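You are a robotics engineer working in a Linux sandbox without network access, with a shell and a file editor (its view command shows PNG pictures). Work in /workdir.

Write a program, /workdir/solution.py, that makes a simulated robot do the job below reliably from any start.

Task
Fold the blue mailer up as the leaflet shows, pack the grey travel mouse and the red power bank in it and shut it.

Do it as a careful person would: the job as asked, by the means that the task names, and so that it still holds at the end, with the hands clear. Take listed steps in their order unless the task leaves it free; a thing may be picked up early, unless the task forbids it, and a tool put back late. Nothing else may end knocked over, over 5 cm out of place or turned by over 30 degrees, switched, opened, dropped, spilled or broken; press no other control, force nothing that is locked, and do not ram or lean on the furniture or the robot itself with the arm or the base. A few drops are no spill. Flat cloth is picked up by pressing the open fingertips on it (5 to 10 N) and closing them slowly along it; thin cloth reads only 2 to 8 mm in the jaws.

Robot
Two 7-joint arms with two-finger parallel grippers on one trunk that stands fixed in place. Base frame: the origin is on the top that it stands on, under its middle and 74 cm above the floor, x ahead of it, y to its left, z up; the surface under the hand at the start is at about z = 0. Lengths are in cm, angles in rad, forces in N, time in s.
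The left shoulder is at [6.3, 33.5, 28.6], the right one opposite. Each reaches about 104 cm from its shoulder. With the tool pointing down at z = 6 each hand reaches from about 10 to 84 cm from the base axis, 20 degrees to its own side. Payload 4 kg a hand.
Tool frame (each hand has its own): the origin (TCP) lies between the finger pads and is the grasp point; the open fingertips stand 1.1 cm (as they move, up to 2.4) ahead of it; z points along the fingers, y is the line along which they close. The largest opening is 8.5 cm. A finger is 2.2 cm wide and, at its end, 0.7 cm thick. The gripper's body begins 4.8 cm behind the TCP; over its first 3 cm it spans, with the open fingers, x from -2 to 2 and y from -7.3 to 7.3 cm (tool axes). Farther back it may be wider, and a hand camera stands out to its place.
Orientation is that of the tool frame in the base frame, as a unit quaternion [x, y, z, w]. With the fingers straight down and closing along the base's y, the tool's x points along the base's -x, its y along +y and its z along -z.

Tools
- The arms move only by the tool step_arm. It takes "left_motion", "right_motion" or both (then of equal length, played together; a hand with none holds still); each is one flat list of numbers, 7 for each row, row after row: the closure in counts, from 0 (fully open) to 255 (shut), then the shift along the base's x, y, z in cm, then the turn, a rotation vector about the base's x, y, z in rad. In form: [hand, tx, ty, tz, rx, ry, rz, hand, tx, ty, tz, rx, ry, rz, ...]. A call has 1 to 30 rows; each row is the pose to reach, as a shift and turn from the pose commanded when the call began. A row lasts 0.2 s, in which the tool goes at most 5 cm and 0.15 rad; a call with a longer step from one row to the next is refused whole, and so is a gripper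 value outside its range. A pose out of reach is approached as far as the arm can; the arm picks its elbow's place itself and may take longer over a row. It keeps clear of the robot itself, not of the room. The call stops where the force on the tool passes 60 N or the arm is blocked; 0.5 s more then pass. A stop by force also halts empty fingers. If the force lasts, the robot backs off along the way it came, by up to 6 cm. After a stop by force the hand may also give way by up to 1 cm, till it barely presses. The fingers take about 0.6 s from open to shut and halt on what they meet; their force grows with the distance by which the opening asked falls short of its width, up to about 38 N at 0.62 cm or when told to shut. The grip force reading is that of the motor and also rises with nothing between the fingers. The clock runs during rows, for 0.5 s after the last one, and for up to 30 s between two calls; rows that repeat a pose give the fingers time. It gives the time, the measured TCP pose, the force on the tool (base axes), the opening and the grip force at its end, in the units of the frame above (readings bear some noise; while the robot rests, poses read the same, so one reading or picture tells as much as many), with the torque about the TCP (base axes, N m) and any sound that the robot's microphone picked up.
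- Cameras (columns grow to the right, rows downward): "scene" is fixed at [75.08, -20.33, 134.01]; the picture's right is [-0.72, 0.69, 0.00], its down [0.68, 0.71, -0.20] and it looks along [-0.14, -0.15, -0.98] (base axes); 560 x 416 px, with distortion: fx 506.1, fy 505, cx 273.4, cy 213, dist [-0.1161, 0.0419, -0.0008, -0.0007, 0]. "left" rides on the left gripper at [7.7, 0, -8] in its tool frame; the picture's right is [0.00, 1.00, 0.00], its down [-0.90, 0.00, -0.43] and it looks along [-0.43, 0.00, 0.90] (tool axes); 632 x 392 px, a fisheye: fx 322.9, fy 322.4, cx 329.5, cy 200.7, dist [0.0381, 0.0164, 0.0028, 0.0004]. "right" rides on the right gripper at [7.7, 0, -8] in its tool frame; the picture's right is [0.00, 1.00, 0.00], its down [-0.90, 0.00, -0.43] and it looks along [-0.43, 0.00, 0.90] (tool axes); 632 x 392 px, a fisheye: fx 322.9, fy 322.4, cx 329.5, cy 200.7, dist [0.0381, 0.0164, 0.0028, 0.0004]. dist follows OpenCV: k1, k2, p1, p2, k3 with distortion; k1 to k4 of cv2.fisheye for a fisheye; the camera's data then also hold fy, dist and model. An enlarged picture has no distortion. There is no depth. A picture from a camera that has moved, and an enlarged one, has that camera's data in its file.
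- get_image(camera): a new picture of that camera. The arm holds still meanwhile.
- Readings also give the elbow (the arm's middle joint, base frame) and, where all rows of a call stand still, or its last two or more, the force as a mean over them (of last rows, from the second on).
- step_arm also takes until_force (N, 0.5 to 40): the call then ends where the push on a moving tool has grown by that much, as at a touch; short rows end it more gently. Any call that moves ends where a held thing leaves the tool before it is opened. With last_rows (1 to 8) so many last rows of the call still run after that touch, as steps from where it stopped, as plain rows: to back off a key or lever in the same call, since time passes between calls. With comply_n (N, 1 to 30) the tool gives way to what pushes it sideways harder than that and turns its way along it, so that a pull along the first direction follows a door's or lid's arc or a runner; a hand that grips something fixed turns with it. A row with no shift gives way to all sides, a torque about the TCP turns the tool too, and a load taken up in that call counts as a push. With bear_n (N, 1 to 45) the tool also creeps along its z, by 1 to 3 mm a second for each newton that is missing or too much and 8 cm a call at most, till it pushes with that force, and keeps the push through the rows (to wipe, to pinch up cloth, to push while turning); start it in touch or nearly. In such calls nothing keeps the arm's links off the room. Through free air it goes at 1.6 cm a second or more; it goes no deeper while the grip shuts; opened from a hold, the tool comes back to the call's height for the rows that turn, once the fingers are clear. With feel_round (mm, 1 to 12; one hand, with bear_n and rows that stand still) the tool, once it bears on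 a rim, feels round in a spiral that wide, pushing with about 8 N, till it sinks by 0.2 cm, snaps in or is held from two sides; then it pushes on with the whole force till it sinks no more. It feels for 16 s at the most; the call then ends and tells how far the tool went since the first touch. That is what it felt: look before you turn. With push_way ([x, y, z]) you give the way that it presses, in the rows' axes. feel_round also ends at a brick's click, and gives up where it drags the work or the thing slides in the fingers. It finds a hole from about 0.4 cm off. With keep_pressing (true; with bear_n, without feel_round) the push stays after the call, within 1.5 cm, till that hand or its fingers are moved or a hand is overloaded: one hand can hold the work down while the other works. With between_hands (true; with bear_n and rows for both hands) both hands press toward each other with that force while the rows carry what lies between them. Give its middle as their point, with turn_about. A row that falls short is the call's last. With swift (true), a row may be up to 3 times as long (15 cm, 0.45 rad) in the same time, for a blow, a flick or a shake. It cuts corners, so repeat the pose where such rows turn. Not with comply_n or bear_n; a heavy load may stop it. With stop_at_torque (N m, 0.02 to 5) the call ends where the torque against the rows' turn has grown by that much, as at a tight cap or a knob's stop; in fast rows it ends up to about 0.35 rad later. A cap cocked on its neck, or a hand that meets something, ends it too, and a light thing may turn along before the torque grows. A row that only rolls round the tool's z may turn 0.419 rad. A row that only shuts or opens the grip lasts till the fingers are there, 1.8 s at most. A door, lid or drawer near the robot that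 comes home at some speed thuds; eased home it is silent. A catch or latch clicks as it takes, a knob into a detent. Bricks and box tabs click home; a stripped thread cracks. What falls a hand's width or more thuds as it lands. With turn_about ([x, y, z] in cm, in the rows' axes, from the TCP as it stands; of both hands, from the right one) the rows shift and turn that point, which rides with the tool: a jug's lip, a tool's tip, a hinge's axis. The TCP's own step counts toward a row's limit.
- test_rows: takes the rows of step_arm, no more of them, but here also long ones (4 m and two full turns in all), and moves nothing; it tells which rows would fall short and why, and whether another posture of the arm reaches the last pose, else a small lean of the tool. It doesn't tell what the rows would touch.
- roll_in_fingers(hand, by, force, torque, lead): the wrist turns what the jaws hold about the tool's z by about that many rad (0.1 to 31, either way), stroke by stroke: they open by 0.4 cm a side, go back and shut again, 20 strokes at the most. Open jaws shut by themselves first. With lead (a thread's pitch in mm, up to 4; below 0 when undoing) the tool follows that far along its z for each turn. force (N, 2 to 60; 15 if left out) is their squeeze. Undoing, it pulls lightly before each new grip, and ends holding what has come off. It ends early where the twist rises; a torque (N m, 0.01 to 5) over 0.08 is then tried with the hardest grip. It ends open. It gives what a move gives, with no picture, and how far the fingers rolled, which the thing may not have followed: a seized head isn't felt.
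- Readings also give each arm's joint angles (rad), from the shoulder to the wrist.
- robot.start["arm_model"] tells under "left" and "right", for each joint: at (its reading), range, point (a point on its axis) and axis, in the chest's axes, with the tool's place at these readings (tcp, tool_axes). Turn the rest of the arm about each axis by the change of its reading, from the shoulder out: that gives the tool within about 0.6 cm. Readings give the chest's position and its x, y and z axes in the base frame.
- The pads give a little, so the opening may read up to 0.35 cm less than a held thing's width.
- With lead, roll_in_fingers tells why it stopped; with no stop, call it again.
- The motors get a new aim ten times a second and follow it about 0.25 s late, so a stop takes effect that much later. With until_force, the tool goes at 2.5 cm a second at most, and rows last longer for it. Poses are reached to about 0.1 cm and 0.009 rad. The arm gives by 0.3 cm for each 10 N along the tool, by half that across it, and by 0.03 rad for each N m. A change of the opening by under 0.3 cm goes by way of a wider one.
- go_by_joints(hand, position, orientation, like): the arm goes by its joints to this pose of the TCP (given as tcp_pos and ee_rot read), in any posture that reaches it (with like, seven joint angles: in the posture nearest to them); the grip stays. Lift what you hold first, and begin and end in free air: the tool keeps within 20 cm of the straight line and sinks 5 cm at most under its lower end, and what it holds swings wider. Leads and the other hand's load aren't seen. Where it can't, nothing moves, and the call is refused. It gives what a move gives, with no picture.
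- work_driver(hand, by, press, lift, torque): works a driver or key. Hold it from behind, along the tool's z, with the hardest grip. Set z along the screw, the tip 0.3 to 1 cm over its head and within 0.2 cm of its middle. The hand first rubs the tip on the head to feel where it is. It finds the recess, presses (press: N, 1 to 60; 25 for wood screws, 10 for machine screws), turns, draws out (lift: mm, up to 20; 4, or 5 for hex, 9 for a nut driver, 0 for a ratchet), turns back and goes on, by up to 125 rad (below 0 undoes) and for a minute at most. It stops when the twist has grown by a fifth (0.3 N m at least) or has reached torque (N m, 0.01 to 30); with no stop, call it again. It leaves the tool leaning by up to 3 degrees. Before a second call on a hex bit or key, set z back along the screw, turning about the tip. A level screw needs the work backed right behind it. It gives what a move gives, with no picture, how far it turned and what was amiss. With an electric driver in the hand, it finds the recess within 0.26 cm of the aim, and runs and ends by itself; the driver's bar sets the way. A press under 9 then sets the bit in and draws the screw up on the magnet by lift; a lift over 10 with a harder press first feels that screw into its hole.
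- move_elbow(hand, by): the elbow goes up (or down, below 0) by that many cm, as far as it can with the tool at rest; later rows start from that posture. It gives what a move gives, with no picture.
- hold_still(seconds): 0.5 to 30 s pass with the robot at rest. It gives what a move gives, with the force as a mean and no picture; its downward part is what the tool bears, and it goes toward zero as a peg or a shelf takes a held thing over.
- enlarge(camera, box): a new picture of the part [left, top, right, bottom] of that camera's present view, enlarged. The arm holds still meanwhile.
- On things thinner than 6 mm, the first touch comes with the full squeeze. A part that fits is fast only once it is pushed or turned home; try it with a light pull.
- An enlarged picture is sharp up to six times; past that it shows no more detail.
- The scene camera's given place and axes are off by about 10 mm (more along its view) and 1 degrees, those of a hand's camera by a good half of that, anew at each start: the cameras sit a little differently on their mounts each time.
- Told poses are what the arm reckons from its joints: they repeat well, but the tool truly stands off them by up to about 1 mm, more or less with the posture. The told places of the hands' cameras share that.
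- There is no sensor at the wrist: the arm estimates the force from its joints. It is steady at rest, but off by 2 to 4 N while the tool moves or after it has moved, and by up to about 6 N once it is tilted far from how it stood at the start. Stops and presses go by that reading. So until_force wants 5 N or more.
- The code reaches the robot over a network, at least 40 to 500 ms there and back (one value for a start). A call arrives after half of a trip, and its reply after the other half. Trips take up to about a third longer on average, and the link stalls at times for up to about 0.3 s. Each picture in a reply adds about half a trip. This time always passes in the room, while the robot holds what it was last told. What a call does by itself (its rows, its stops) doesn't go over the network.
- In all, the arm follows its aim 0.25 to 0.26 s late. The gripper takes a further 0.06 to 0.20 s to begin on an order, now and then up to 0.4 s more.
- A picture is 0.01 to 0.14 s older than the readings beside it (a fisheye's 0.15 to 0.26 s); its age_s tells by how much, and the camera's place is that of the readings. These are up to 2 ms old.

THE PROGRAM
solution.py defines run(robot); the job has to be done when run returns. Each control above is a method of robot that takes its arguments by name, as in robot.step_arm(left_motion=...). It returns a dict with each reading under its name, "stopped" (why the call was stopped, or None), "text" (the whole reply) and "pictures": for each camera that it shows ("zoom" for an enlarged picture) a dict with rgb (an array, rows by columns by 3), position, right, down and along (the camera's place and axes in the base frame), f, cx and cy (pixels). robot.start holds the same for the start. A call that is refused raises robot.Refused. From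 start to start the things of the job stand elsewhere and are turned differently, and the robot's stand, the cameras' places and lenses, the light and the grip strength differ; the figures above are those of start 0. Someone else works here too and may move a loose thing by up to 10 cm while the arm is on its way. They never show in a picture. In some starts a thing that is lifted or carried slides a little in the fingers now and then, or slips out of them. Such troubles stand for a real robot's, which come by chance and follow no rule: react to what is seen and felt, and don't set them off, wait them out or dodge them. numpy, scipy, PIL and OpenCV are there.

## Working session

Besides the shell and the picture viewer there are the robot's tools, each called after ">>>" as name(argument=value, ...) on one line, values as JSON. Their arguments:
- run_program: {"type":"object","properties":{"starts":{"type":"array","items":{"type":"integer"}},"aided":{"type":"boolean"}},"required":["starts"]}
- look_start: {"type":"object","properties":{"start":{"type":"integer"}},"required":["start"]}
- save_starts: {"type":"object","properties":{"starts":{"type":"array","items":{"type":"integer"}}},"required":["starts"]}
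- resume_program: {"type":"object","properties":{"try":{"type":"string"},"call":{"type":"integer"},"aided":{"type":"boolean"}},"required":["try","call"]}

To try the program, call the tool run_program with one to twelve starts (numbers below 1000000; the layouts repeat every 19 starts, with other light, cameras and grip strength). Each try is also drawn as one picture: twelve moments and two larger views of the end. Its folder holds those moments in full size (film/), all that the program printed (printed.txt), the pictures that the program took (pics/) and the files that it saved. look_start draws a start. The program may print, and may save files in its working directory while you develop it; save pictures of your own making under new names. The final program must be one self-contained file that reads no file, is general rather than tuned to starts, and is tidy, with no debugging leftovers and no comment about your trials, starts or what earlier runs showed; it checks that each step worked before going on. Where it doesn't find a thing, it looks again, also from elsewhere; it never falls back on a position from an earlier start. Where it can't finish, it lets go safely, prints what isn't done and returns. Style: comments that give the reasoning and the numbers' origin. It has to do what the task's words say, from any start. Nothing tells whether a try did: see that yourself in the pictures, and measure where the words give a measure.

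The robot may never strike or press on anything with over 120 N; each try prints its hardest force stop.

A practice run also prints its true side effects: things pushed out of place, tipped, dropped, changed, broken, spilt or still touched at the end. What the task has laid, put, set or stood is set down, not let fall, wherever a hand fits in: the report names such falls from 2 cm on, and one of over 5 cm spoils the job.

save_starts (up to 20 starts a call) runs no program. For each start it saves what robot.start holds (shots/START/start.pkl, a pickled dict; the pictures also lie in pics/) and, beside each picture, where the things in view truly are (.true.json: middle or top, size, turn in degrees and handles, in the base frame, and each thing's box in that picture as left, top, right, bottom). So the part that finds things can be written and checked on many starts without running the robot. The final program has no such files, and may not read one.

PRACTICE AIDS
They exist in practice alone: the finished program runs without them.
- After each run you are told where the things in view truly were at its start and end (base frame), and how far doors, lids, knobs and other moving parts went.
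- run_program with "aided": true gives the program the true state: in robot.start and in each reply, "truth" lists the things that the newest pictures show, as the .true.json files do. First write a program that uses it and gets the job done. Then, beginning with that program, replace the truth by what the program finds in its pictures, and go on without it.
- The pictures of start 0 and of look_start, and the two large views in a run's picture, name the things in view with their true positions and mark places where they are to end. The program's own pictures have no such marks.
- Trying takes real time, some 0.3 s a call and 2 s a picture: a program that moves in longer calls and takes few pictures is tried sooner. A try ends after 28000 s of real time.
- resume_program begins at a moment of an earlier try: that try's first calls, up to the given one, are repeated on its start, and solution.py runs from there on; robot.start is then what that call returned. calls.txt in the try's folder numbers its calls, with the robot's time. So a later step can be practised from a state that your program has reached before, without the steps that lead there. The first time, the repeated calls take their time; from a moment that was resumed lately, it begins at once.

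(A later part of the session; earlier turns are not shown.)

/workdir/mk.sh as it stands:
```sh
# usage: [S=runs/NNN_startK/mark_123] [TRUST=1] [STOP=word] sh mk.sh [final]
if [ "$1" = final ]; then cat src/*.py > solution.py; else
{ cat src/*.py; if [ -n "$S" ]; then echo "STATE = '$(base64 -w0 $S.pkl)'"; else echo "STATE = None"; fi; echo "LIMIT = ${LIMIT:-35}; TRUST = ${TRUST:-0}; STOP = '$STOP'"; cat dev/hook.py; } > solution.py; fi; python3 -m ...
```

View /workdir/pics/s.png

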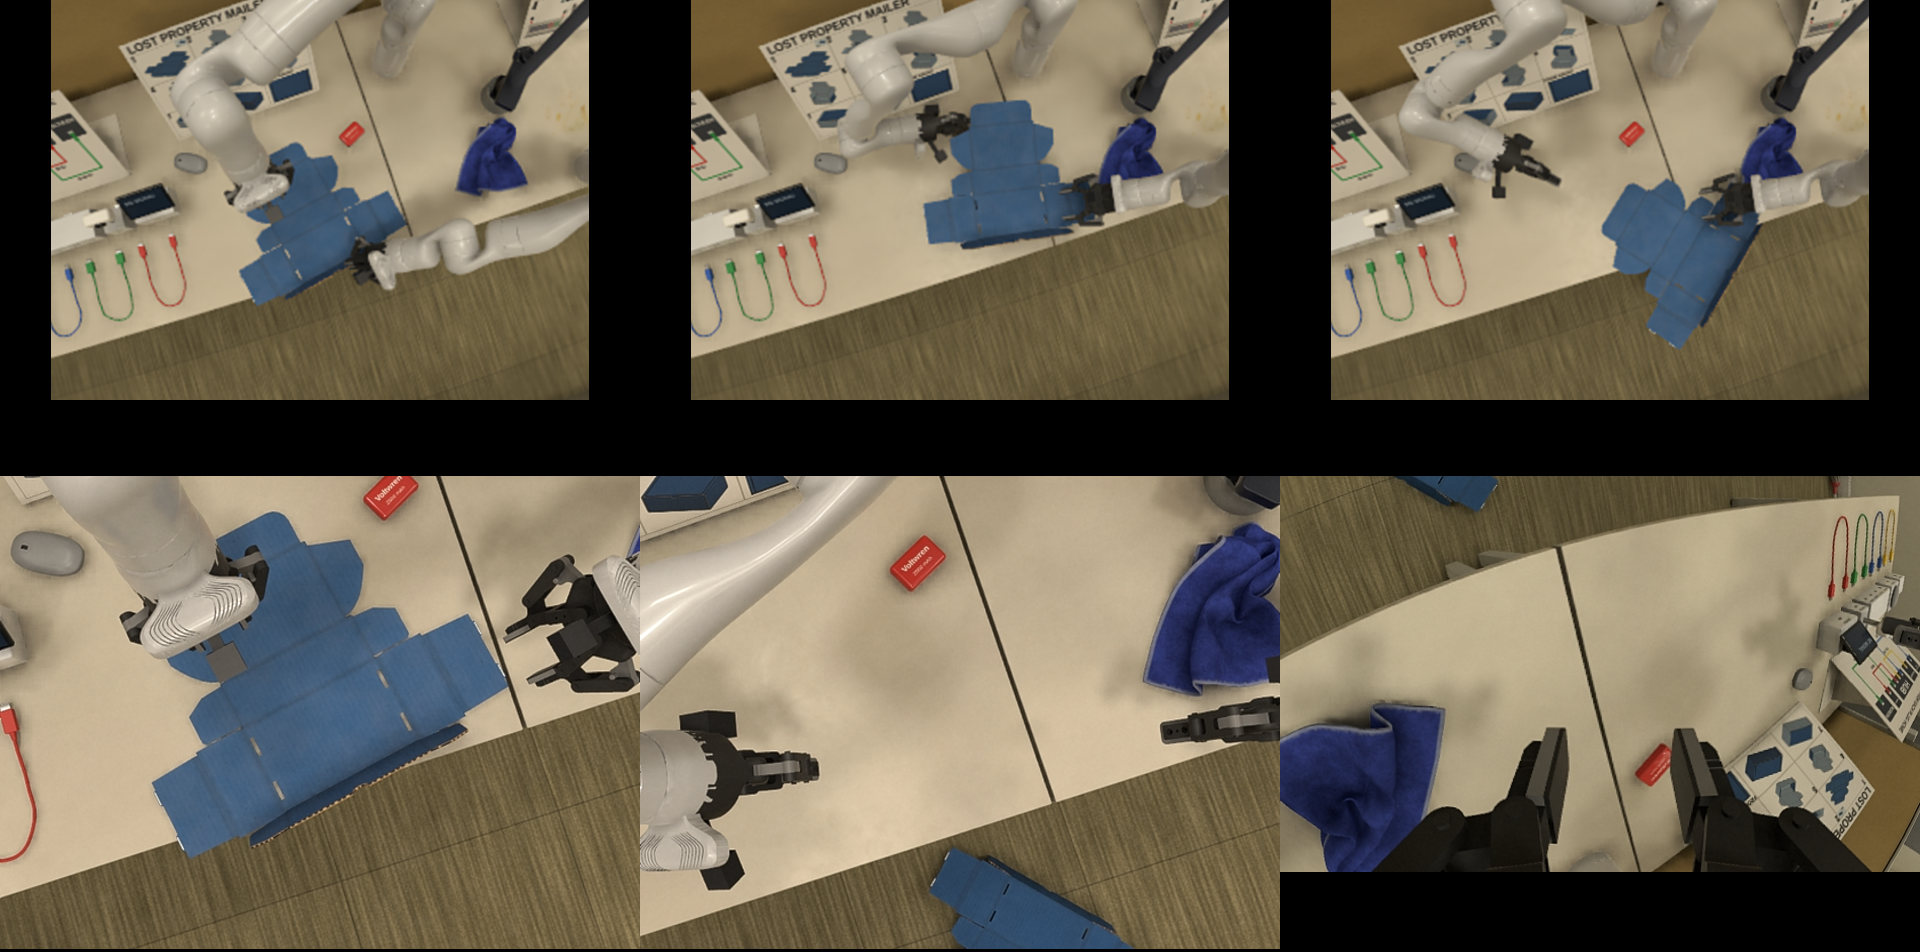

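```bash
cd /workdir; cat dev/hook.py | head -120; cat dev/st.py; python3 - <<'E'
from PIL import Image
i=Image.open('runs/063_start78/film/04_84s.png').convert('RGB').crop((230,70,500,290)).resize((1080,880),Image.LANCZOS); i.save('pics/s.png')
E
LIMIT=30 STOP=turning sh mk.sh
```

```text
# ================= practice only =================
import pickle, base64, time
TRUE = {('wall', -1): 'front wall', ('wall', 1): 'back wall', 'lid': 'lid', 'tuck': 'tuck flap'}
for _s, _n in ((-1, 'left'), (1, 'right')):
    TRUE.update({('ear', _s, -1): _n + ' front ear', ('ear', _s, 1): _n + ' back ear', ('outer', _s): _n + ' outer wall', ('top', _s): _n + ' wall top', ('inner', _s): _n + ' inner wall', ('wing', _s): _n + ' lid wing'})
AB = {k: ''.join(w[0] for w in n.split()) for k, n in TRUE.items()}
class D: calls = 0; t0 = time.time(); n = 0; T = {}; fold = {}; shown = {}; looks = 0; snaps = 0; job = None; elbow = 0; pics = []
def log(*a):
    with open('log.txt', 'a') as f: print(*a, file=f)
ff = lambda v, n=1: ','.join(('%.' + str(n) + 'f') % x for x in v)
class Spy:
    def __init__(s, robot): s._r = robot; s.start = robot.start; s.Refused = robot.Refused; note(robot.start)
    def __getattr__(s, k):
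        def call(**kw):
            D.calls += 1
            if D.calls > 450 or time.time() - D.t0 > LIMIT * 60: raise SystemExit
            D.n += 1; r = getattr(s._r, k)(**kw); note(r)
            if k in ('get_image', 'enlarge'): D.pics.append(D.n)
            elif k == 'test_rows': log('    >> TEST', r['text'][:200].replace('\n', ' | '))
            else:
                for line in r['text'].split('\n'):
                    if line.strip() and not line.startswith(('time_s', 'left_', 'right_', 'chest', 'left joints allow', 'right joints allow', 'stops so far', 'truth', 'truly')): log('    >>', line[:170])
                e = (r['right_elbow'][0] + r['right_elbow'][1]) / 2 ** .5; D.elbow = min(D.elbow, e)
            return r
        return call
def note(r):
    if 'truth' not in r: return
    now = {t['name'].replace('blue mailer ', ''): t for t in r['truth']}
    D.fresh = now; D.T.update(now)
    for k, n in TRUE.items():
        if n in now: D.fold[k] = now[n]['now']
def true_box():
    m = D.T.get('blue mailer')
    if not m: return None
    return Frame(m['centre'], m['yaw'])
def snap(hands, label):
    m = D.T.get('blue mailer')
    if not m: return
    fr = placed(D.fold); F = hands.frame; Rm = F.axes.T @ rot(Z, m['yaw']); tm = F.inward(m['centre']) - Z * .15
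    if m['tilt'] > 0:
        src = [(0, 0, .15)]; dst = [m['centre']]
        for k in (('wall', 1), ('wall', -1), ('outer', 1), ('outer', -1)):
            if TRUE[k] in D.fresh: src.append((*PANELS[k][1], .15)); dst.append(D.fresh[TRUE[k]]['pivot'])
        src = np.array(src, float); dst = F.inward(dst)
        if len(src) >= 3 and np.linalg.matrix_rank(src - src.mean(0), 0.1) == 2:
            Rm = Rotation.align_vectors(dst - dst.mean(0), src - src.mean(0))[0].as_matrix(); tm = dst.mean(0) - Rm @ src.mean(0)
    k = 11; im = np.full((300, 1320, 3), 255, np.uint8)
    views = [(lambda p: np.c_[260 + k * p[:, 0], 275 - k * p[:, 2]], 0, 520), (lambda p: np.c_[200 + k * p[:, 1], 275 - k * p[:, 2]], 520, 950), (lambda p: np.c_[185 + 7 * p[:, 0], 190 - 7 * p[:, 1]], 950, 1320)]
    for f, u0, u1 in views:
        v = np.full((300, u1 - u0, 3), 255, np.uint8)
        if u0 < 900: cv2.line(v, (0, 275), (600, 275), (150, 150, 150))
        poly = lambda q, col, hull=False: cv2.polylines(v, [cv2.convexHull((f(q) * 16).astype(np.int32)) if hull else (f(q) * 16).astype(np.int32)], True, col, 1, cv2.LINE_AA, 4)
        for s, col in ((1, (0, 150, 0)), (-1, (0, 0, 220))):
            p, R = hands.measured(s)
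            for box in hand_boxes(min(8.5, hands.opening(s))): poly(F.inward(box @ R.T + p), col, True)
        for name, (_, _, _, pts) in PANELS.items():
            R, t = fr[name]; poly((np.c_[pts, np.full(len(pts), .15)] @ R.T + t) @ Rm.T + tm, (200, 80, 0))
        for n in ('grey travel mouse', 'red power bank'):
            if n in D.T:
                t = D.T[n]; c = np.array([(a, b, c) for a in (-.5, .5) for b in (-.5, .5) for c in (-.5, .5)]) * t['size']
                poly(F.inward(c @ rot(Z, t['yaw']).T + t['centre']), (0, 0, 0), True)
        im[:, u0:u1] = v; im[:, u0] = 0
    cv2.putText(im, label, (5, 15), 0, .5, (0, 0, 0)); im[-1] = 0
    cv2.imwrite('snap_%03d.png' % D.n, im)
def hand_boxes(gap):
    a = tip_ahead(gap); h = gap / 2; out = []
    def prism(pts, x0, x1): out.append(np.array([(x, y, z) for x in (x0, x1) for y, z in pts]))
    rect = lambda y0, y1, z0, z1: [(y0, z0), (y1, z0), (y1, z1), (y0, z1)]
    k = 6.1 + 1.2 * min(1, gap / 8.5); kz = -6.2 - 3 * gap / 8.5
    for s in (1, -1):
        prism(rect(s * h, s * (h + .7), a, a - 3.7), -1.1, 1.1); prism(rect(s * h, s * (h + 1.3), a - .7, a - 5), -1.0, 1.0)
        prism([(s * (h + .5), a - 4.2), (s * (h + 3.2), a - 4.3), (s * k, kz), (s * 3, -8.5)], -1.4, 1.4)
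    prism([(-1.5, -4.8), (1.5, -4.8), (4.2, -8), (-4.2, -8)], -2, 2); prism(rect(-3.7, 3.7, -9.8, -35), -3.7, 3.7)
    prism(rect(-1.7, 1.7, -8.2, -12.3), -5.4, -3.3); prism(rect(-2, 2, -8.3, -12), 6, 9.6); prism(rect(-4, 4, -13.6, -16.5), 3.5, 7.7)
    return out
import sys
_move = Hands.move
def move(self, ways, *a, **k):
    f = sys._getframe(1); label = '%s:%d' % (f.f_code.co_name, f.f_lineno - f.f_code.co_firstlineno)
    try: return _move(self, ways, *a, **k)
    finally:
        ch = {n: x for n, x in D.fold.items() if abs(x - D.shown.get(n, 0)) > (0.8 if n[0] == 'wall' else 2.5)}; D.shown.update(ch)
        txt = ' '.join('%s=%.0f' % (AB[n], x) for n, x in ch.items()); m = D.T.get('blue mailer')
        if m:
            o = self.frame.inward(m['centre']); dy = wrapped(m['yaw'] - self.frame.yaw)
            if np.abs(o - Z * .2).max() > .25 or abs(dy) > 1.5 or m['tilt']: txt += ' M%s y%+.0f t%s' % (ff(o), dy, m['tilt'])
        sw = lambda s: math.degrees(Arm.swivel(self.arms[s].forward(self.joints(s))[2]))
        log('  %d %s %s' % (D.n, label, txt), *['|%s %s F%s g%.1f s%.0f r%.0f' % (HAND[s][0].upper(), ff(self.pose(s, True)[0]), ff(self.force(s), 0), self.opening(s), sw(s), self.arms[s].room(self.joints(s))) for s in ways])
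        snap(self, '%d %s' % (D.n, label))
Hands.move = move
_fit = Outline.fit
def fit(self, *a, **k):
    r = _fit(self, *a, **k); D.tally = r[1]
    if k.get('calibrate'): log('  calib', r[1].tolist())
    return r
Outline.fit = fit
_read = Eyes.read_mailer
def read_mailer(self, views, box, fold, *a):
    t = time.time(); got = _read(self, views, box, fold, *a); tb = true_box()
    pickle.dump(dict(views=[(v.camera, {k: x for k, x in v.picture.items() if k != 'rgb'}, v.mount, cv2.imencode('.png', v.picture['rgb'])[1]) for v in views], balls=self.hands.balls(), fixes=self.fixes, box=(box.origin, box.yaw), fold=dict(fold), args=a,
                     true=(D.T.get('blue mailer'), dict(D.fold)), things={n: D.T.get(n) for n in ('grey travel mouse', 'red power bank')}), open('look_%03d.pkl' % D.n, 'wb'))
    txt = 'LOOK %d %s %.1fs' % (D.n, D.tally.tolist(), time.time() - t)
    if got and tb:
        txt += ' err %s y%.1f ' % (ff(tb.inward(got[0].origin)[:2], 2), wrapped(got[0].yaw - tb.yaw)) + ' '.join('%s %.0f/%.0f' % (AB[n], got[1][n], D.fold[n]) for n in CREASES if n in D.fold and abs(got[1][n] - D.fold[n]) > 4)
    elif got: txt += ' ' + ' '.join('%s=%.0f' % (AB[n], x) for n, x in got[1].items() if abs(x) > 4)
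    else: txt += ' NOT SEEN'
    log(txt)
    if TRUST and tb:
        if got and np.linalg.norm(got[0].origin - tb.origin) < .25 and abs(wrapped(got[0].yaw - tb.yaw)) < 1: tb = got[0]
        return tb, {**fold, **D.fold}
    return got
Eyes.read_mailer = read_mailer
_find = Thing.find
def find(self, views, table, middle, reach):
    pickle.dump([(v.camera, {k: x for k, x in v.picture.items() if k != 'rgb'}, v.eye, v.axes, cv2.imencode('.png', v.picture['rgb'])[1], cv2.imencode('.png', v.open.astype(np.uint8))[1]) for v in views], open('find_%03d.pkl' % D.n, 'wb'))
    t = time.time(); got = _find(self, views, table, middle, reach); T = D.T.get(self.name)
    log('FIND %d %s %.1fs' % (D.n, self.name, time.time() - t), got and '%s y%.0f' % (ff(got.origin[:2]), got.yaw), T and 'true %s y%.0f t%s' % (ff(T['centre']), T['yaw'] + 90 * ('bank' in self.name), T['tilt']))
    return got
import sys, cv2, numpy as np
run=sys.argv[1]; ims=[cv2.imread('runs/%s/snap_%03d.png'%(run,int(n))) for n in sys.argv[2:]]
cv2.imwrite('pics/s.png', np.vstack([i[90:] if 0 else i for i in ims if i is not None]))
```

View /workdir/pics/s.png

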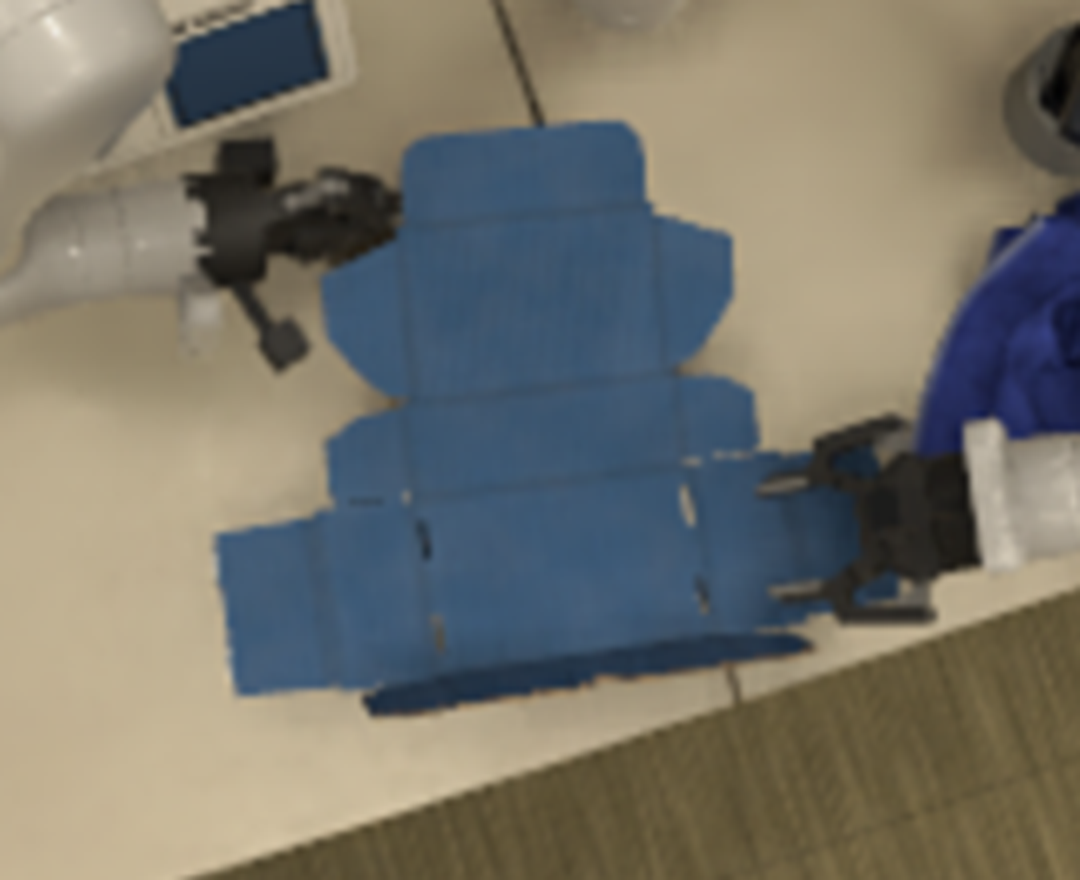

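>>> run_program(starts=[78,40], aided=true)

```text
start 78: the program ran to its end; ended at 218 s after 171 calls; force stops 0; side effects: none; picture: runs/064_start78/film.png
truly, at the start (base frame, cm): blue mailer middle [58.8, -30.5, 0.2], turned 165.0 degrees; grey travel mouse middle [57.6, -68.4, 1.1], turned -164.0 degrees; blue mailer inside top [58.7, -30.9, 0.3], turned 165.0 degrees; red power bank middle [29.9, -32.5, 0.9], turned 162.0 degrees; leaflet middle [31.4, -67.6, 13.3], turned 138.0 degrees; blue mailer tuck flap middle [51.9, -56.1, 0.2], turned to -0.0 degrees (shut 90.0, open 0.0); blue mailer right lid wing middle [43.5, -45.1, 0.2], turned to 0.0 degrees (shut 90.0, open 0.0); blue mailer lid middle [54.1, -47.9, 0.2], turned to -0.0 degrees (shut 90.0, open 0.0); blue mailer right front ear middle [49.4, -18.8, 0.2], turned to -0.0 degrees (shut 90.0, open 0.0); dishcloth middle [15.9, 5.5, 1.6], its own corners [[14.9, -0.6, 0.2], [6.7, 1.9, 0.1], [20.9, 16.9, 0.1], [30.6, 0.1, 0.1]], 33% lying open; blue mailer right inner wall middle [39.5, -25.4, 0.2], turned to 0.0 degrees (shut 90.0, open 0.0); blue mailer right wall top middle [42.9, -26.2, 0.2], turned to 0.0 degrees (shut 90.0, open 0.0); blue mailer left lid wing middle [64.8, -50.8, 0.2], turned to 0.0 degrees (shut 90.0, open 0.0); blue mailer right outer wall middle [46.2, -27.2, 0.2], turned to -0.0 degrees (shut 90.0, open 0.0); blue mailer back wall middle [56.4, -39.3, 0.2], turned to -0.0 degrees (shut 90.0, open 0.0); blue mailer right back ear middle [44.8, -36.0, 0.2], turned to 0.0 degrees (shut 90.0, open 0.0)
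truly, at the end (base frame, cm): blue mailer middle [66.3, 27.9, -66.9], turned 100.0 degrees; grey travel mouse middle [57.6, -68.4, 1.1], turned -164.0 degrees; blue mailer inside top [66.7, 28.0, -67.0], turned 100.0 degrees; red power bank middle [34.8, -28.3, 0.9], turned 160.0 degrees; dishcloth middle [15.9, 5.5, 1.6], its own corners [[14.9, -0.6, 0.2], [6.7, 1.9, 0.1], [20.9, 16.9, 0.1], [30.4, 0.1, 0.1]], 33% lying open; red plug middle [78.8, -62.1, 0.6], turned 135.0 degrees; red lead middle [89.1, -58.1, 0.3]
truly, parts that move: blue mailer tuck flap turns from 90 (shut) to 0 (open) degrees: -0 at the start, -0 to 0.4 on the way, 0.4 at the end; blue mailer right lid wing turns from 90 (shut) to 0 (open) degrees: 0 at the start, 0 to 0 on the way, 0 at the end; blue mailer lid turns from 90 (shut) to 0 (open) degrees: -0 at the start, -0.1 to 7.8 on the way, 0.2 at the end; blue mailer right front ear turns from 90 (shut) to 0 (open) degrees: -0 at the start, -17.6 to 0.1 on the way, -4.5 at the end; blue mailer right inner wall turns from 90 (shut) to 0 (open) degrees: 0 at the start, -0.1 to 1.4 on the way, -0.1 at the end; blue mailer right wall top turns from 90 (shut) to 0 (open) degrees: 0 at the start, -0.5 to 4 on the way, -0.5 at the end; blue mailer left lid wing turns from 90 (shut) to 0 (open) degrees: 0 at the start, 0 to 0 on the way, 0 at the end; blue mailer right outer wall turns from 90 (shut) to 0 (open) degrees: -0 at the start, -0.4 to 5.5 on the way, -0.4 at the end
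Trouble while folding the back wall: the right arm has no posture for the pose wanted.
Trouble while seeing the mailer: the mailer is not to be made out in the pictures.
Trouble while seeing the mailer: the right arm has no posture for the pose wanted.
Trouble while seeing the mailer: the right arm has no posture for the pose wanted.
Trouble while seeing the mailer: the right arm has no posture for the pose wanted.
Trouble while seeing the mailer: the right arm has no posture for the pose wanted.
Trouble while seeing the mailer: the mailer is not to be made out in the pictures.
Not done: seeing the mailer, and the steps after it.

start 40: the program ran to its end; ended at 120 s after 53 calls; force stops 0; side effects: none; picture: runs/064_start40/film.png
truly, at the start (base frame, cm): blue mailer middle [58.8, -30.5, 0.2], turned 165.0 degrees; grey travel mouse middle [57.6, -68.4, 1.1], turned -164.0 degrees; blue mailer inside top [58.7, -30.9, 0.3], turned 165.0 degrees; red power bank middle [29.9, -32.5, 0.9], turned 162.0 degrees; leaflet middle [31.4, -67.6, 13.3], turned 138.0 degrees; blue mailer right front ear middle [49.4, -18.8, 0.2], turned to -0.0 degrees (shut 90.0, open 0.0); blue mailer right lid wing middle [43.5, -45.1, 0.2], turned to 0.0 degrees (shut 90.0, open 0.0); blue mailer tuck flap middle [51.9, -56.1, 0.2], turned to -0.0 degrees (shut 90.0, open 0.0); dishcloth middle [15.9, 5.5, 1.6], its own corners [[14.9, -0.6, 0.2], [6.7, 1.9, 0.1], [20.9, 16.9, 0.1], [30.6, 0.1, 0.1]], 33% lying open; blue mailer right inner wall middle [39.5, -25.4, 0.2], turned to 0.0 degrees (shut 90.0, open 0.0); blue mailer lid middle [54.1, -47.9, 0.2], turned to -0.0 degrees (shut 90.0, open 0.0); blue mailer right wall top middle [42.9, -26.2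, 0.2], turned to 0.0 degrees (shut 90.0, open 0.0); blue mailer right outer wall middle [46.2, -27.2, 0.2], turned to -0.0 degrees (shut 90.0, open 0.0); blue mailer right back ear middle [44.8, -36.0, 0.2], turned to 0.0 degrees (shut 90.0, open 0.0); blue mailer back wall middle [56.4, -39.3, 0.2], turned to -0.0 degrees (shut 90.0, open 0.0); blue mailer left lid wing middle [64.8, -50.8, 0.2], turned to 0.0 degrees (shut 90.0, open 0.0)
truly, at the end (base frame, cm): blue mailer middle [47.6, -17.9, 0.2], turned 128.0 degrees; grey travel mouse middle [57.6, -68.4, 1.1], turned -164.0 degrees; blue mailer inside top [47.3, -18.1, 0.3], turned 128.0 degrees; red power bank middle [29.9, -32.5, 0.9], turned 162.0 degrees; blue mailer left lid wing middle [47.3, -32.1, 11.9], turned to 0.2 degrees (shut 90.0, open 0.0); blue mailer right lid wing middle [33.8, -14.6, 11.9], turned to 0.1 degrees (shut 90.0, open 0.0); blue mailer right front ear middle [46.0, -3.9, 2.9], turned to -9.0 degrees (shut 90.0, open 0.0); blue mailer left front ear middle [60.8, -23.0, 2.9], turned to -10.3 degrees (shut 90.0, open 0.0); blue mailer left inner wall middle [59.8, -33.7, 0.2], turned to -0.0 degrees (shut 90.0, open 0.0); blue mailer right inner wall middle [35.5, -2.1, 0.3], turned to 1.3 degrees (shut 90.0, open 0.0); blue mailer left back ear middle [49.6, -31.7, 3.0], turned to -3.4 degrees (shut 90.0, open 0.0); blue mailer left wall top middle [57.7, -31.0, 0.2], turned to -0.0 degrees (shut 90.0, open 0.0); blue mailer right wall top middle [37.6, -4.8, 0.2], turned to 1.3 degrees (shut 90.0, open 0.0); blue mailer tuck flap middle [38.9, -24.6, 20.1], turned to 0.2 degrees (shut 90.0, open 0.0); blue mailer right back ear middle [34.8, -12.5, 3.0], turned to -4.2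 degrees (shut 90.0, open 0.0); blue mailer right outer wall middle [39.7, -7.6, 0.2], turned to 0.0 degrees (shut 90.0, open 0.0)
truly, parts that move: blue mailer right front ear turns from 90 (shut) to 0 (open) degrees: -0 at the start, -27.5 to -0 on the way, -9 at the end; blue mailer right lid wing turns from 90 (shut) to 0 (open) degrees: 0 at the start, 0 to 0.1 on the way, 0.1 at the end; blue mailer tuck flap turns from 90 (shut) to 0 (open) degrees: -0 at the start, -0 to 0.2 on the way, 0.2 at the end; blue mailer right inner wall turns from 90 (shut) to 0 (open) degrees: 0 at the start, 0 to 1.3 on the way, 1.3 at the end; blue mailer lid turns from 90 (shut) to 0 (open) degrees: -0 at the start, -0.1 to 7.9 on the way, 0.5 at the end; blue mailer right wall top turns from 90 (shut) to 0 (open) degrees: 0 at the start, 0 to 3.7 on the way, 1.3 at the end; blue mailer right outer wall turns from 90 (shut) to 0 (open) degrees: -0 at the start, -0.1 to 3.8 on the way, 0 at the end; blue mailer right back ear turns from 90 (shut) to 0 (open) degrees: 0 at the start, -15.9 to 2 on the way, -4.2 at the end
stopped for practice
```

```bash
cd /workdir; cp good_063.py solution.py; for r in 064_start78 064_start40; do echo == $r; grep -n -A1 "fold_back\|overbend\|release_front\|carry\|pinch" runs/$r/log.txt | cut -c1-230 | head -40; done; echo; grep -h "fold_back:2[4-9]\|fold_back:3[0-3]" runs/05[5-9]*/log.txt runs/06[01]*/log.txt 2>/dev/null | cut -c1-190 | head -70
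```

```text
== 064_start78
21:  24 overbend:9 rfe=-3 fw=137 lfe=-3 |L 4.9,-3.3,3.9 F3,-7,4 g0.0 s30 r53
22:  25 overbend:9 rfe=-12 fw=141 lfe=-12 |L 4.8,-3.0,3.7 F4,-9,6 g0.0 s29 r53
23:  26 overbend:9 rfe=-18 fw=143 lfe=-18 |L 4.8,-2.8,3.5 F5,-9,9 g0.0 s29 r53
24-  27 fold_front:11 rfe=-5 fw=78 lfe=-5 |L 5.0,-12.9,4.0 F2,-1,-0 g0.0 s55 r50
--
29:  33 pinch_front:7 fw=79 |L 3.5,-6.5,3.4 F1,-1,-0 g0.3 s10 r64
30:  34 carry:2 fw=35 M0.2,-0.3,9.5 y+0 t15 |L 3.5,-9.2,9.2 F2,-0,0 g0.3 s84 r30
31:  35 carry:5  M0.2,-0.2,9.5 y-0 t14 |L 3.5,-9.1,9.1 F2,2,2 g0.3 s85 r29
32:  36 fold_back:14 fw=34 M0.2,-0.2,9.5 y-0 t14 |R -12.0,25.5,10.0 F-0,-1,-2 g0.0 s12 r13
33:  37 fold_back:15  M0.2,-0.2,9.4 y-0 t14 |R -4.9,25.5,5.6 F-0,-2,-1 g0.0 s10 r13
34:  38 fold_back:16 bw=4 l=3 fw=103 M0.0,-0.0,1.2 y-0 t11 |L 3.4,-5.7,3.7 F1,-0,2 g0.3 s4 r39
35:  39 release_front:1 bw=2 fw=71 M0.6,1.2,1.4 y+1 t12 |L 7.0,-5.4,14.5 F1,-0,-1 g4.0 s11 r36
36:  40 fold_back:23  M0.7,1.2,1.4 y+1 t12 |L 14.7,1.3,5.2 F1,-0,-0 g6.1 s0 r4
37:  41 fold_back:24 bw=11 l=8 rbe=3 row=4 rwt=3 M0.8,0.9,1.5 y+3 t7 |L 14.6,1.4,1.1 F7,0,19 g6.1 s0 r5
38-    >> stopped in row 7 (left hand): the held thing left the tool; the commanded pose is now the measured one
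39:  43 fold_back:25 bw=73 rbe=-1 M2.1,-6.8,1.0 y+28 t4 |R -4.5,2.2,19.4 F-2,-1,-2 g0.0 s-1 r8
40:  44 fold_back:30 bw=29 l=1 row=0 rwt=-0 fw=69 M13.1,-14.3,0.7 y+49 t6 |R -4.4,4.3,5.1 F-6,3,1 g0.0 s3 r42
41:  45 fold_back:31 bw=28 M14.3,-14.5,0.8 y+53 t7 |R -4.6,2.9,4.3 F-8,1,1 g0.0 s3 r44
42:  46 overbend:9  M14.8,-14.6,0.9 y+55 t8 |R -4.6,2.3,3.8 F-9,3,1 g0.0 s3 r44
43:  47 overbend:9  M15.0,-14.6,1.0 y+55 t9 |R -4.7,2.1,3.6 F-10,2,1 g0.0 s3 r45
44:  48 fold_back:33  M13.4,-14.0,2.8 y+51 t27 |R -22.0,9.0,14.0 F-0,-1,-2 g0.0 s7 r19
45-    >> heard: thud
46:  49 fold_back:36  M28.6,-40.5,-66.9 y-23 t171 |L 17.0,-0.0,13.9 F1,-1,-1 g6.0 s4 r12
47-  50 settle:3  M28.6,-40.5,-66.9 y-23 t171 |L 19.0,-3.0,21.9 F0,0,-0 g4.0 s6 r25 |R -18.9,-2.9,22.0 F0,0,-2 g4.0 s7 r7
== 064_start40
21:  24 overbend:9 rfe=-3 fw=136 lfe=-3 |L 4.9,-3.2,4.0 F7,-6,-2 g0.0 s30 r53
22:  25 overbend:9 rfe=-12 fw=141 lfe=-12 |L 4.9,-3.0,3.7 F9,-6,2 g0.0 s30 r53
23:  26 overbend:9 rfe=-28 fw=147 lfe=-28 |L 4.7,-2.3,3.4 F7,-9,8 g0.0 s30 r54
24-  27 fold_front:11 rfe=-11 fw=81 lfe=-11 |L 5.1,-12.2,3.5 F3,1,-6 g0.0 s56 r48
--
29:  33 pinch_front:7  M0.1,0.0,0.2 y+1 t1 |L 3.6,-6.3,3.5 F4,-0,-4 g0.3 s6 r64
30:  34 carry:2 fw=36 M0.1,-0.2,9.6 y-0 t16 |L 3.5,-9.1,9.2 F5,5,-8 g0.3 s81 r31
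31:  35 carry:5  M0.2,-0.3,9.6 y-0 t15 |L 3.6,-9.2,9.2 F1,5,-9 g0.3 s82 r30
32:  36 fold_back:14 fw=33 M0.1,-0.2,9.4 y-0 t14 |R -12.0,25.4,10.0 F1,0,1 g0.0 s11 r13
33:  37 fold_back:15 fw=32 M0.1,-0.2,9.3 y-0 t13 |R -5.0,25.4,5.8 F1,1,1 g0.0 s9 r12
34:  38 fold_back:16 bw=4 l=3 fw=104 M0.0,0.0,1.3 y-0 t11 |L 3.4,-5.6,3.6 F2,1,-2 g0.3 s6 r39
35:  39 release_front:1 bw=2 fw=74 M0.7,1.2,1.5 y+1 t12 |L 7.0,-5.4,14.4 F2,2,-6 g4.0 s11 r36
36:  40 fold_back:23  M0.7,1.2,1.5 y+1 t12 |L 14.7,1.3,5.1 F1,3,-7 g6.0 s2 r5
37:  41 fold_back:24 bw=11 l=8 row=4 rwt=4 M0.7,0.9,1.6 y+2 t7 |L 14.5,1.3,1.1 F6,4,16 g6.2 s2 r6
38:  42 fold_back:25 bw=101 row=-0 fw=72 M0.5,0.8,0.2 y+3 t0 |R -4.5,2.1,19.6 F-0,2,2 g0.0 s-1 r9
39:  43 fold_back:30 bw=125 l=2 M0.5,0.8,0.2 y+3 t0 |R -4.0,4.1,5.2 F-0,1,6 g0.0 s4 r41
40:  44 fold_back:31 bw=138 rbe=-9 M0.5,0.5,0.2 y+3 t0 |R -4.1,2.7,4.4 F1,6,7 g0.0 s3 r43
41:  45 overbend:9 bw=142 lbe=-8 M0.5,0.4,0.2 y+4 t0 |R -4.1,2.2,4.1 F1,8,12 g0.0 s3 r44
42:  46 overbend:9 bw=144 rbe=-16 lbe=-16 M0.5,0.2,0.2 y+5 t0 |R -4.1,1.7,3.9 F1,7,15 g0.0 s3 r45
43:  47 fold_back:33 bw=75 rbe=-4 lbe=-3 M0.5,0.2,0.2 y+5 t0 |R -22.0,8.9,14.0 F1,1,2 g0.0 s7 r19
44-    >> stopped in row 3 (left hand): the held thing left the tool; the commanded pose is now the measured one
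45:  49 fold_back:36  M0.6,0.2,0.2 y+5 t0 |L 17.0,-0.0,14.0 F1,4,-5 g6.0 s5 r12
46-  50 settle:3  M0.6,0.2,0.2 y+5 t0 |L 19.0,-3.0,22.0 F4,3,-5 g4.5 s5 r26 |R -18.9,-3.0,22.1 F-0,-0,2 g4.0 s7 r6

  48 fold_back:27 bw=120 l=1 |R -4.0,4.2,5.0 F-4,3,6 g0.0 s4 r42
  49 fold_back:28 bw=136 rbe=-7 |R -4.0,2.8,4.3 F-3,7,5 g0.0 s4 r43
  52 fold_back:30 bw=73 lbe=-1 rbe=-1 M-0.0,-0.4,0.2 y+1 t0 |R -22.0,9.0,13.9 F-2,2,1 g0.0 s8 r18
  53 fold_back:33 rwt=1 M0.0,-0.3,0.2 y+2 t0 |L 17.0,-1.0,14.1 F1,-2,5 g8.5 s11 r12
  45 fold_back:27 bw=124 l=1 M0.8,0.6,0.2 y+2 t0 |R -3.9,4.2,5.1 F2,2,2 g0.0 s4 r41
  46 fold_back:28 bw=138 rbe=-10 M0.8,0.5,0.2 y+3 t0 |R -4.0,2.7,4.4 F2,6,4 g0.0 s4 r43
  49 fold_back:30 bw=76 rbe=-4 lbe=-3 M0.7,0.3,0.2 y+3 t0 |R -22.0,9.0,14.0 F1,-0,-2 g0.0 s8 r19
  50 fold_back:33  M0.8,0.4,0.2 y+4 t0 |L 17.1,-1.1,14.1 F-1,1,-3 g8.5 s7 r14
  47 fold_back:27 l=1 rbe=-3 bw=126 M0.6,0.8,0.2 y+2 t0 |R -4.0,4.1,5.0 F1,1,6 g0.0 s3 r42
  48 fold_back:28 lbe=-3 rbe=-9 bw=139 M0.5,0.6,0.2 y+2 t0 |R -3.9,2.8,4.3 F3,6,7 g0.0 s2 r44
  51 fold_back:30 lbe=-5 rbe=-5 bw=75 M0.4,0.3,0.2 y+3 t0 |R -22.0,9.0,13.9 F2,-1,-1 g0.0 s6 r20
  52 fold_back:33  M0.5,0.4,0.2 y+3 t0 |L 17.0,-1.0,14.0 F-0,1,2 g8.5 s15 r14
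  44 fold_back:26 bw=124 l=1 M0.7,0.6,0.2 y+3 t0 |R -4.0,4.2,5.1 F1,0,2 g0.0 s2 r42
  45 fold_back:27 bw=138 rbe=-9 M0.6,0.6,0.2 y+3 t0 |R -4.0,2.8,4.3 F1,2,3 g0.0 s1 r43
  48 fold_back:29 bw=74 lbe=-2 rbe=-3 M0.5,0.2,0.2 y+4 t0 |R -22.0,9.1,14.0 F1,-1,-1 g0.0 s6 r19
  49 fold_back:32  M0.8,0.3,0.2 y+4 t0 |L 17.0,-1.1,14.1 F-0,0,-1 g8.5 s12 r13
  53 fold_back:26 bw=114 l=1 rbe=-7 M-0.2,-0.6,0.2 y+2 t0 |R -4.0,4.2,5.1 F-3,3,4 g0.0 s3 r41
  54 fold_back:27 bw=130 rbe=-11 M-0.2,-0.6,0.2 y+2 t0 |R -4.0,2.8,4.3 F-4,6,4 g0.0 s2 r43
  57 fold_back:29 bw=69 lbe=-1 rbe=-1 M-0.2,-0.6,0.2 y+2 t0 |R -22.0,9.0,14.0 F-2,2,3 g0.0 s7 r19
  58 fold_back:32  M-0.2,-0.6,0.2 y+2 t0 |L 17.0,-1.0,14.0 F1,-1,3 g8.5 s11 r13
  44 fold_back:26 bw=127 l=1 M0.7,0.9,0.2 y+2 t0 |R -4.0,4.1,5.1 F-2,0,1 g0.0 s1 r42
  45 fold_back:27 bw=138 lbe=-3 rbe=-9 M0.6,0.7,0.2 y+3 t0 |R -4.0,2.8,4.4 F-3,4,2 g0.0 s2 r43
  48 fold_back:29 bw=76 lbe=-6 rbe=-6 fw=72 M0.5,0.4,0.2 y+3 t0 |R -21.9,9.0,13.9 F-4,-1,-1 g0.0 s6 r20
  49 fold_back:32  M0.7,0.4,0.2 y+4 t0 |L 17.0,-1.1,14.0 F1,-0,0 g8.5 s13 r14
  43 fold_back:26 bw=124 l=1 M0.8,0.7,0.2 y+4 t0 |R -4.0,4.2,5.1 F0,3,4 g0.0 s4 r42
  44 fold_back:27 bw=137 rbe=-8 M0.6,0.5,0.2 y+4 t0 |R -4.0,2.9,4.4 F1,7,3 g0.0 s4 r43
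  47 fold_back:29 bw=75 lbe=-3 rbe=-3 M0.6,0.2,0.2 y+5 t0 |R -22.1,9.0,14.0 F0,2,-1 g0.0 s8 r19
  48 fold_back:32  M0.7,0.2,0.2 y+5 t0 |L 17.0,-1.0,14.0 F-1,-3,0 g8.5 s0 r12
  43 fold_back:26 bw=131 l=2 low=0 M3.4,2.3,0.2 y+6 t0 |R -3.9,4.2,5.1 F2,1,1 g0.0 s4 r41
  44 fold_back:27 bw=139 rbe=-5 lbe=-4 M3.3,2.0,0.2 y+8 t0 |R -4.1,2.9,4.5 F2,6,6 g0.0 s3 r43
  47 fold_back:29 bw=77 rbe=-6 lbe=-6 M3.3,1.6,0.2 y+9 t0 |R -21.9,9.1,14.0 F0,-0,-1 g0.0 s8 r19
  48 fold_back:32 fw=21 M3.5,1.5,0.2 y+9 t1 |L 16.9,-1.0,14.0 F-0,-0,-2 g8.5 s7 r14
  112 fold_back:26 bw=123 rbe=-9 M0.3,0.4,0.2 y+0 t0 |R -3.9,4.1,5.1 F-1,2,1 g0.0 s-17 r42
  113 fold_back:27 bw=138 rbe=-14 |R -4.0,2.7,4.3 F1,3,2 g0.0 s-17 r44
  116 fold_back:29 bw=71 rbe=-7 lbe=-7 |R -22.0,9.0,14.0 F2,0,-1 g0.0 s-12 r28
  117 fold_back:32  |L 17.0,-1.0,14.0 F-1,0,-2 g8.5 s12 r14
  43 fold_back:26 bw=124 l=1 M0.5,0.7,0.2 y+3 t0 |R -4.0,4.2,5.1 F2,2,4 g0.0 s1 r42
  44 fold_back:27 bw=138 rbe=-8 M0.5,0.6,0.2 y+3 t0 |R -4.0,2.8,4.4 F4,6,5 g0.0 s1 r44
  47 fold_back:29 bw=75 lbe=-4 rbe=-5 M0.5,0.3,0.2 y+4 t0 |R -22.0,9.0,14.0 F4,1,-0 g0.0 s5 r20
  48 fold_back:32  M0.7,0.4,0.2 y+4 t0 |L 17.0,-1.0,14.1 F-0,-1,-0 g8.5 s29 r14
  44 fold_back:26 l=1 bw=124 M0.8,0.8,0.2 y+3 t0 |R -4.0,4.2,5.1 F3,0,4 g0.0 s3 r41
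  45 fold_back:27 rbe=-7 bw=137 M0.8,0.6,0.2 y+4 t0 |R -4.1,2.8,4.4 F2,5,4 g0.0 s2 r43
  48 fold_back:29 lbe=-2 rbe=-3 bw=74 M0.7,0.4,0.2 y+4 t0 |R -22.0,9.0,14.1 F3,1,2 g0.0 s7 r20
  49 fold_back:32  M0.9,0.5,0.2 y+4 t0 |L 17.0,-1.1,14.1 F0,0,2 g8.5 s15 r14
  51 fold_back:26 bw=112 l=1 rbe=-7 M-0.1,-0.6,0.2 y+2 t0 |R -4.0,4.2,5.1 F1,2,4 g0.0 s4 r41
  52 fold_back:27 bw=132 rbe=-12 M-0.2,-0.7,0.2 y+2 t0 |R -4.0,2.7,4.2 F3,4,2 g0.0 s3 r43
  55 fold_back:29 bw=72 rbe=-1 lbe=-1 M-0.2,-0.7,0.2 y+2 t0 |R -22.0,9.0,14.0 F2,1,1 g0.0 s8 r19
  56 fold_back:32  M-0.1,-0.7,0.2 y+2 t0 |L 16.9,-1.0,14.0 F-1,3,-1 g8.5 s31 r14
  44 fold_back:28 bw=124 l=1 M0.5,0.8,0.2 y+3 t0 |R -4.0,4.2,5.1 F1,0,1 g0.0 s2 r42
  45 fold_back:29 bw=138 rbe=-9 M0.5,0.6,0.2 y+3 t0 |R -4.0,2.8,4.4 F1,4,3 g0.0 s1 r43
  48 fold_back:31 bw=74 lbe=-2 rbe=-2 M0.4,0.3,0.2 y+4 t0 |R -22.0,9.0,14.0 F1,-1,-2 g0.0 s6 r19
  44 fold_back:28  M0.1,0.9,0.2 y+0 t0 |R -4.0,4.1,5.1 F-4,-1,1 g0.0 s3 r42
  45 fold_back:29  M0.1,0.9,0.2 y+0 t0 |R -4.0,2.7,4.3 F-2,-0,1 g0.0 s3 r44
  47 fold_back:31  M0.1,0.9,0.2 y+0 t0 |R -22.0,9.0,14.1 F-3,-2,1 g0.0 s8 r19
  64 fold_back:28  M0.2,0.9,0.2 y+1 t0 |R -4.1,4.2,5.1 F-2,-2,1 g0.0 s0 r42
  65 fold_back:29  M0.2,0.9,0.2 y+1 t0 |R -4.0,2.7,4.3 F-3,-1,2 g0.0 s-0 r44
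  67 fold_back:31  M0.2,0.9,0.2 y+1 t0 |R -22.1,9.0,14.0 F-4,-0,0 g0.0 s5 r20
  84 fold_back:28  M-0.0,1.1,0.7 y+2 t2 |R -4.0,4.1,5.0 F-3,-3,0 g0.0 s1 r42
  85 fold_back:29  M-0.0,1.1,0.7 y+2 t2 |R -4.0,2.7,4.2 F-4,-1,1 g0.0 s1 r44
  87 fold_back:31  M-0.0,1.1,0.7 y+2 t2 |R -22.0,9.0,14.0 F-1,0,1 g0.0 s6 r20
  43 fold_back:28 bw=126 l=1 M0.6,0.9,0.2 y+3 t0 |R -4.0,4.2,5.1 F0,-2,4 g0.0 s1 r41
  44 fold_back:29 bw=138 rbe=-8 lbe=-5 M0.6,0.8,0.2 y+3 t0 |R -4.1,2.9,4.4 F-1,3,4 g0.0 s1 r43
  47 fold_back:31 bw=76 rbe=-6 lbe=-5 M0.5,0.5,0.2 y+4 t0 |R -22.0,9.0,14.0 F1,-4,-0 g0.0 s6 r19
  45 fold_back:28 bw=126 l=1 M0.5,0.9,0.2 y+3 t0 |R -4.0,4.2,5.1 F-2,3,5 g0.0 s1 r41
  46 fold_back:29 bw=138 lbe=-3 rbe=-8 M0.5,0.7,0.2 y+3 t0 |R -4.0,2.8,4.4 F-2,8,6 g0.0 s2 r43
  49 fold_back:31 bw=74 lbe=-4 rbe=-5 M0.5,0.3,0.2 y+4 t0 |R -22.0,9.0,14.0 F-1,2,3 g0.0 s6 r20
  44 fold_back:28 bw=127 l=1 M0.7,0.9,0.2 y+2 t0 |R -4.0,4.1,5.1 F-2,-1,1 g0.0 s0 r42
  45 fold_back:29 bw=138 lbe=-3 rbe=-8 M0.6,0.6,0.2 y+3 t0 |R -4.0,2.8,4.4 F-3,3,4 g0.0 s-0 r43
  48 fold_back:31 bw=78 lbe=-4 rbe=-5 M0.6,0.3,0.2 y+4 t0 |R -22.1,9.0,13.9 F-1,-2,-2 g0.0 s5 r21
  43 fold_back:28 bw=126 l=2 rbe=-4 M0.5,0.9,0.2 y+2 t0 |R -3.9,4.2,5.1 F-2,1,1 g0.0 s3 r42
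```

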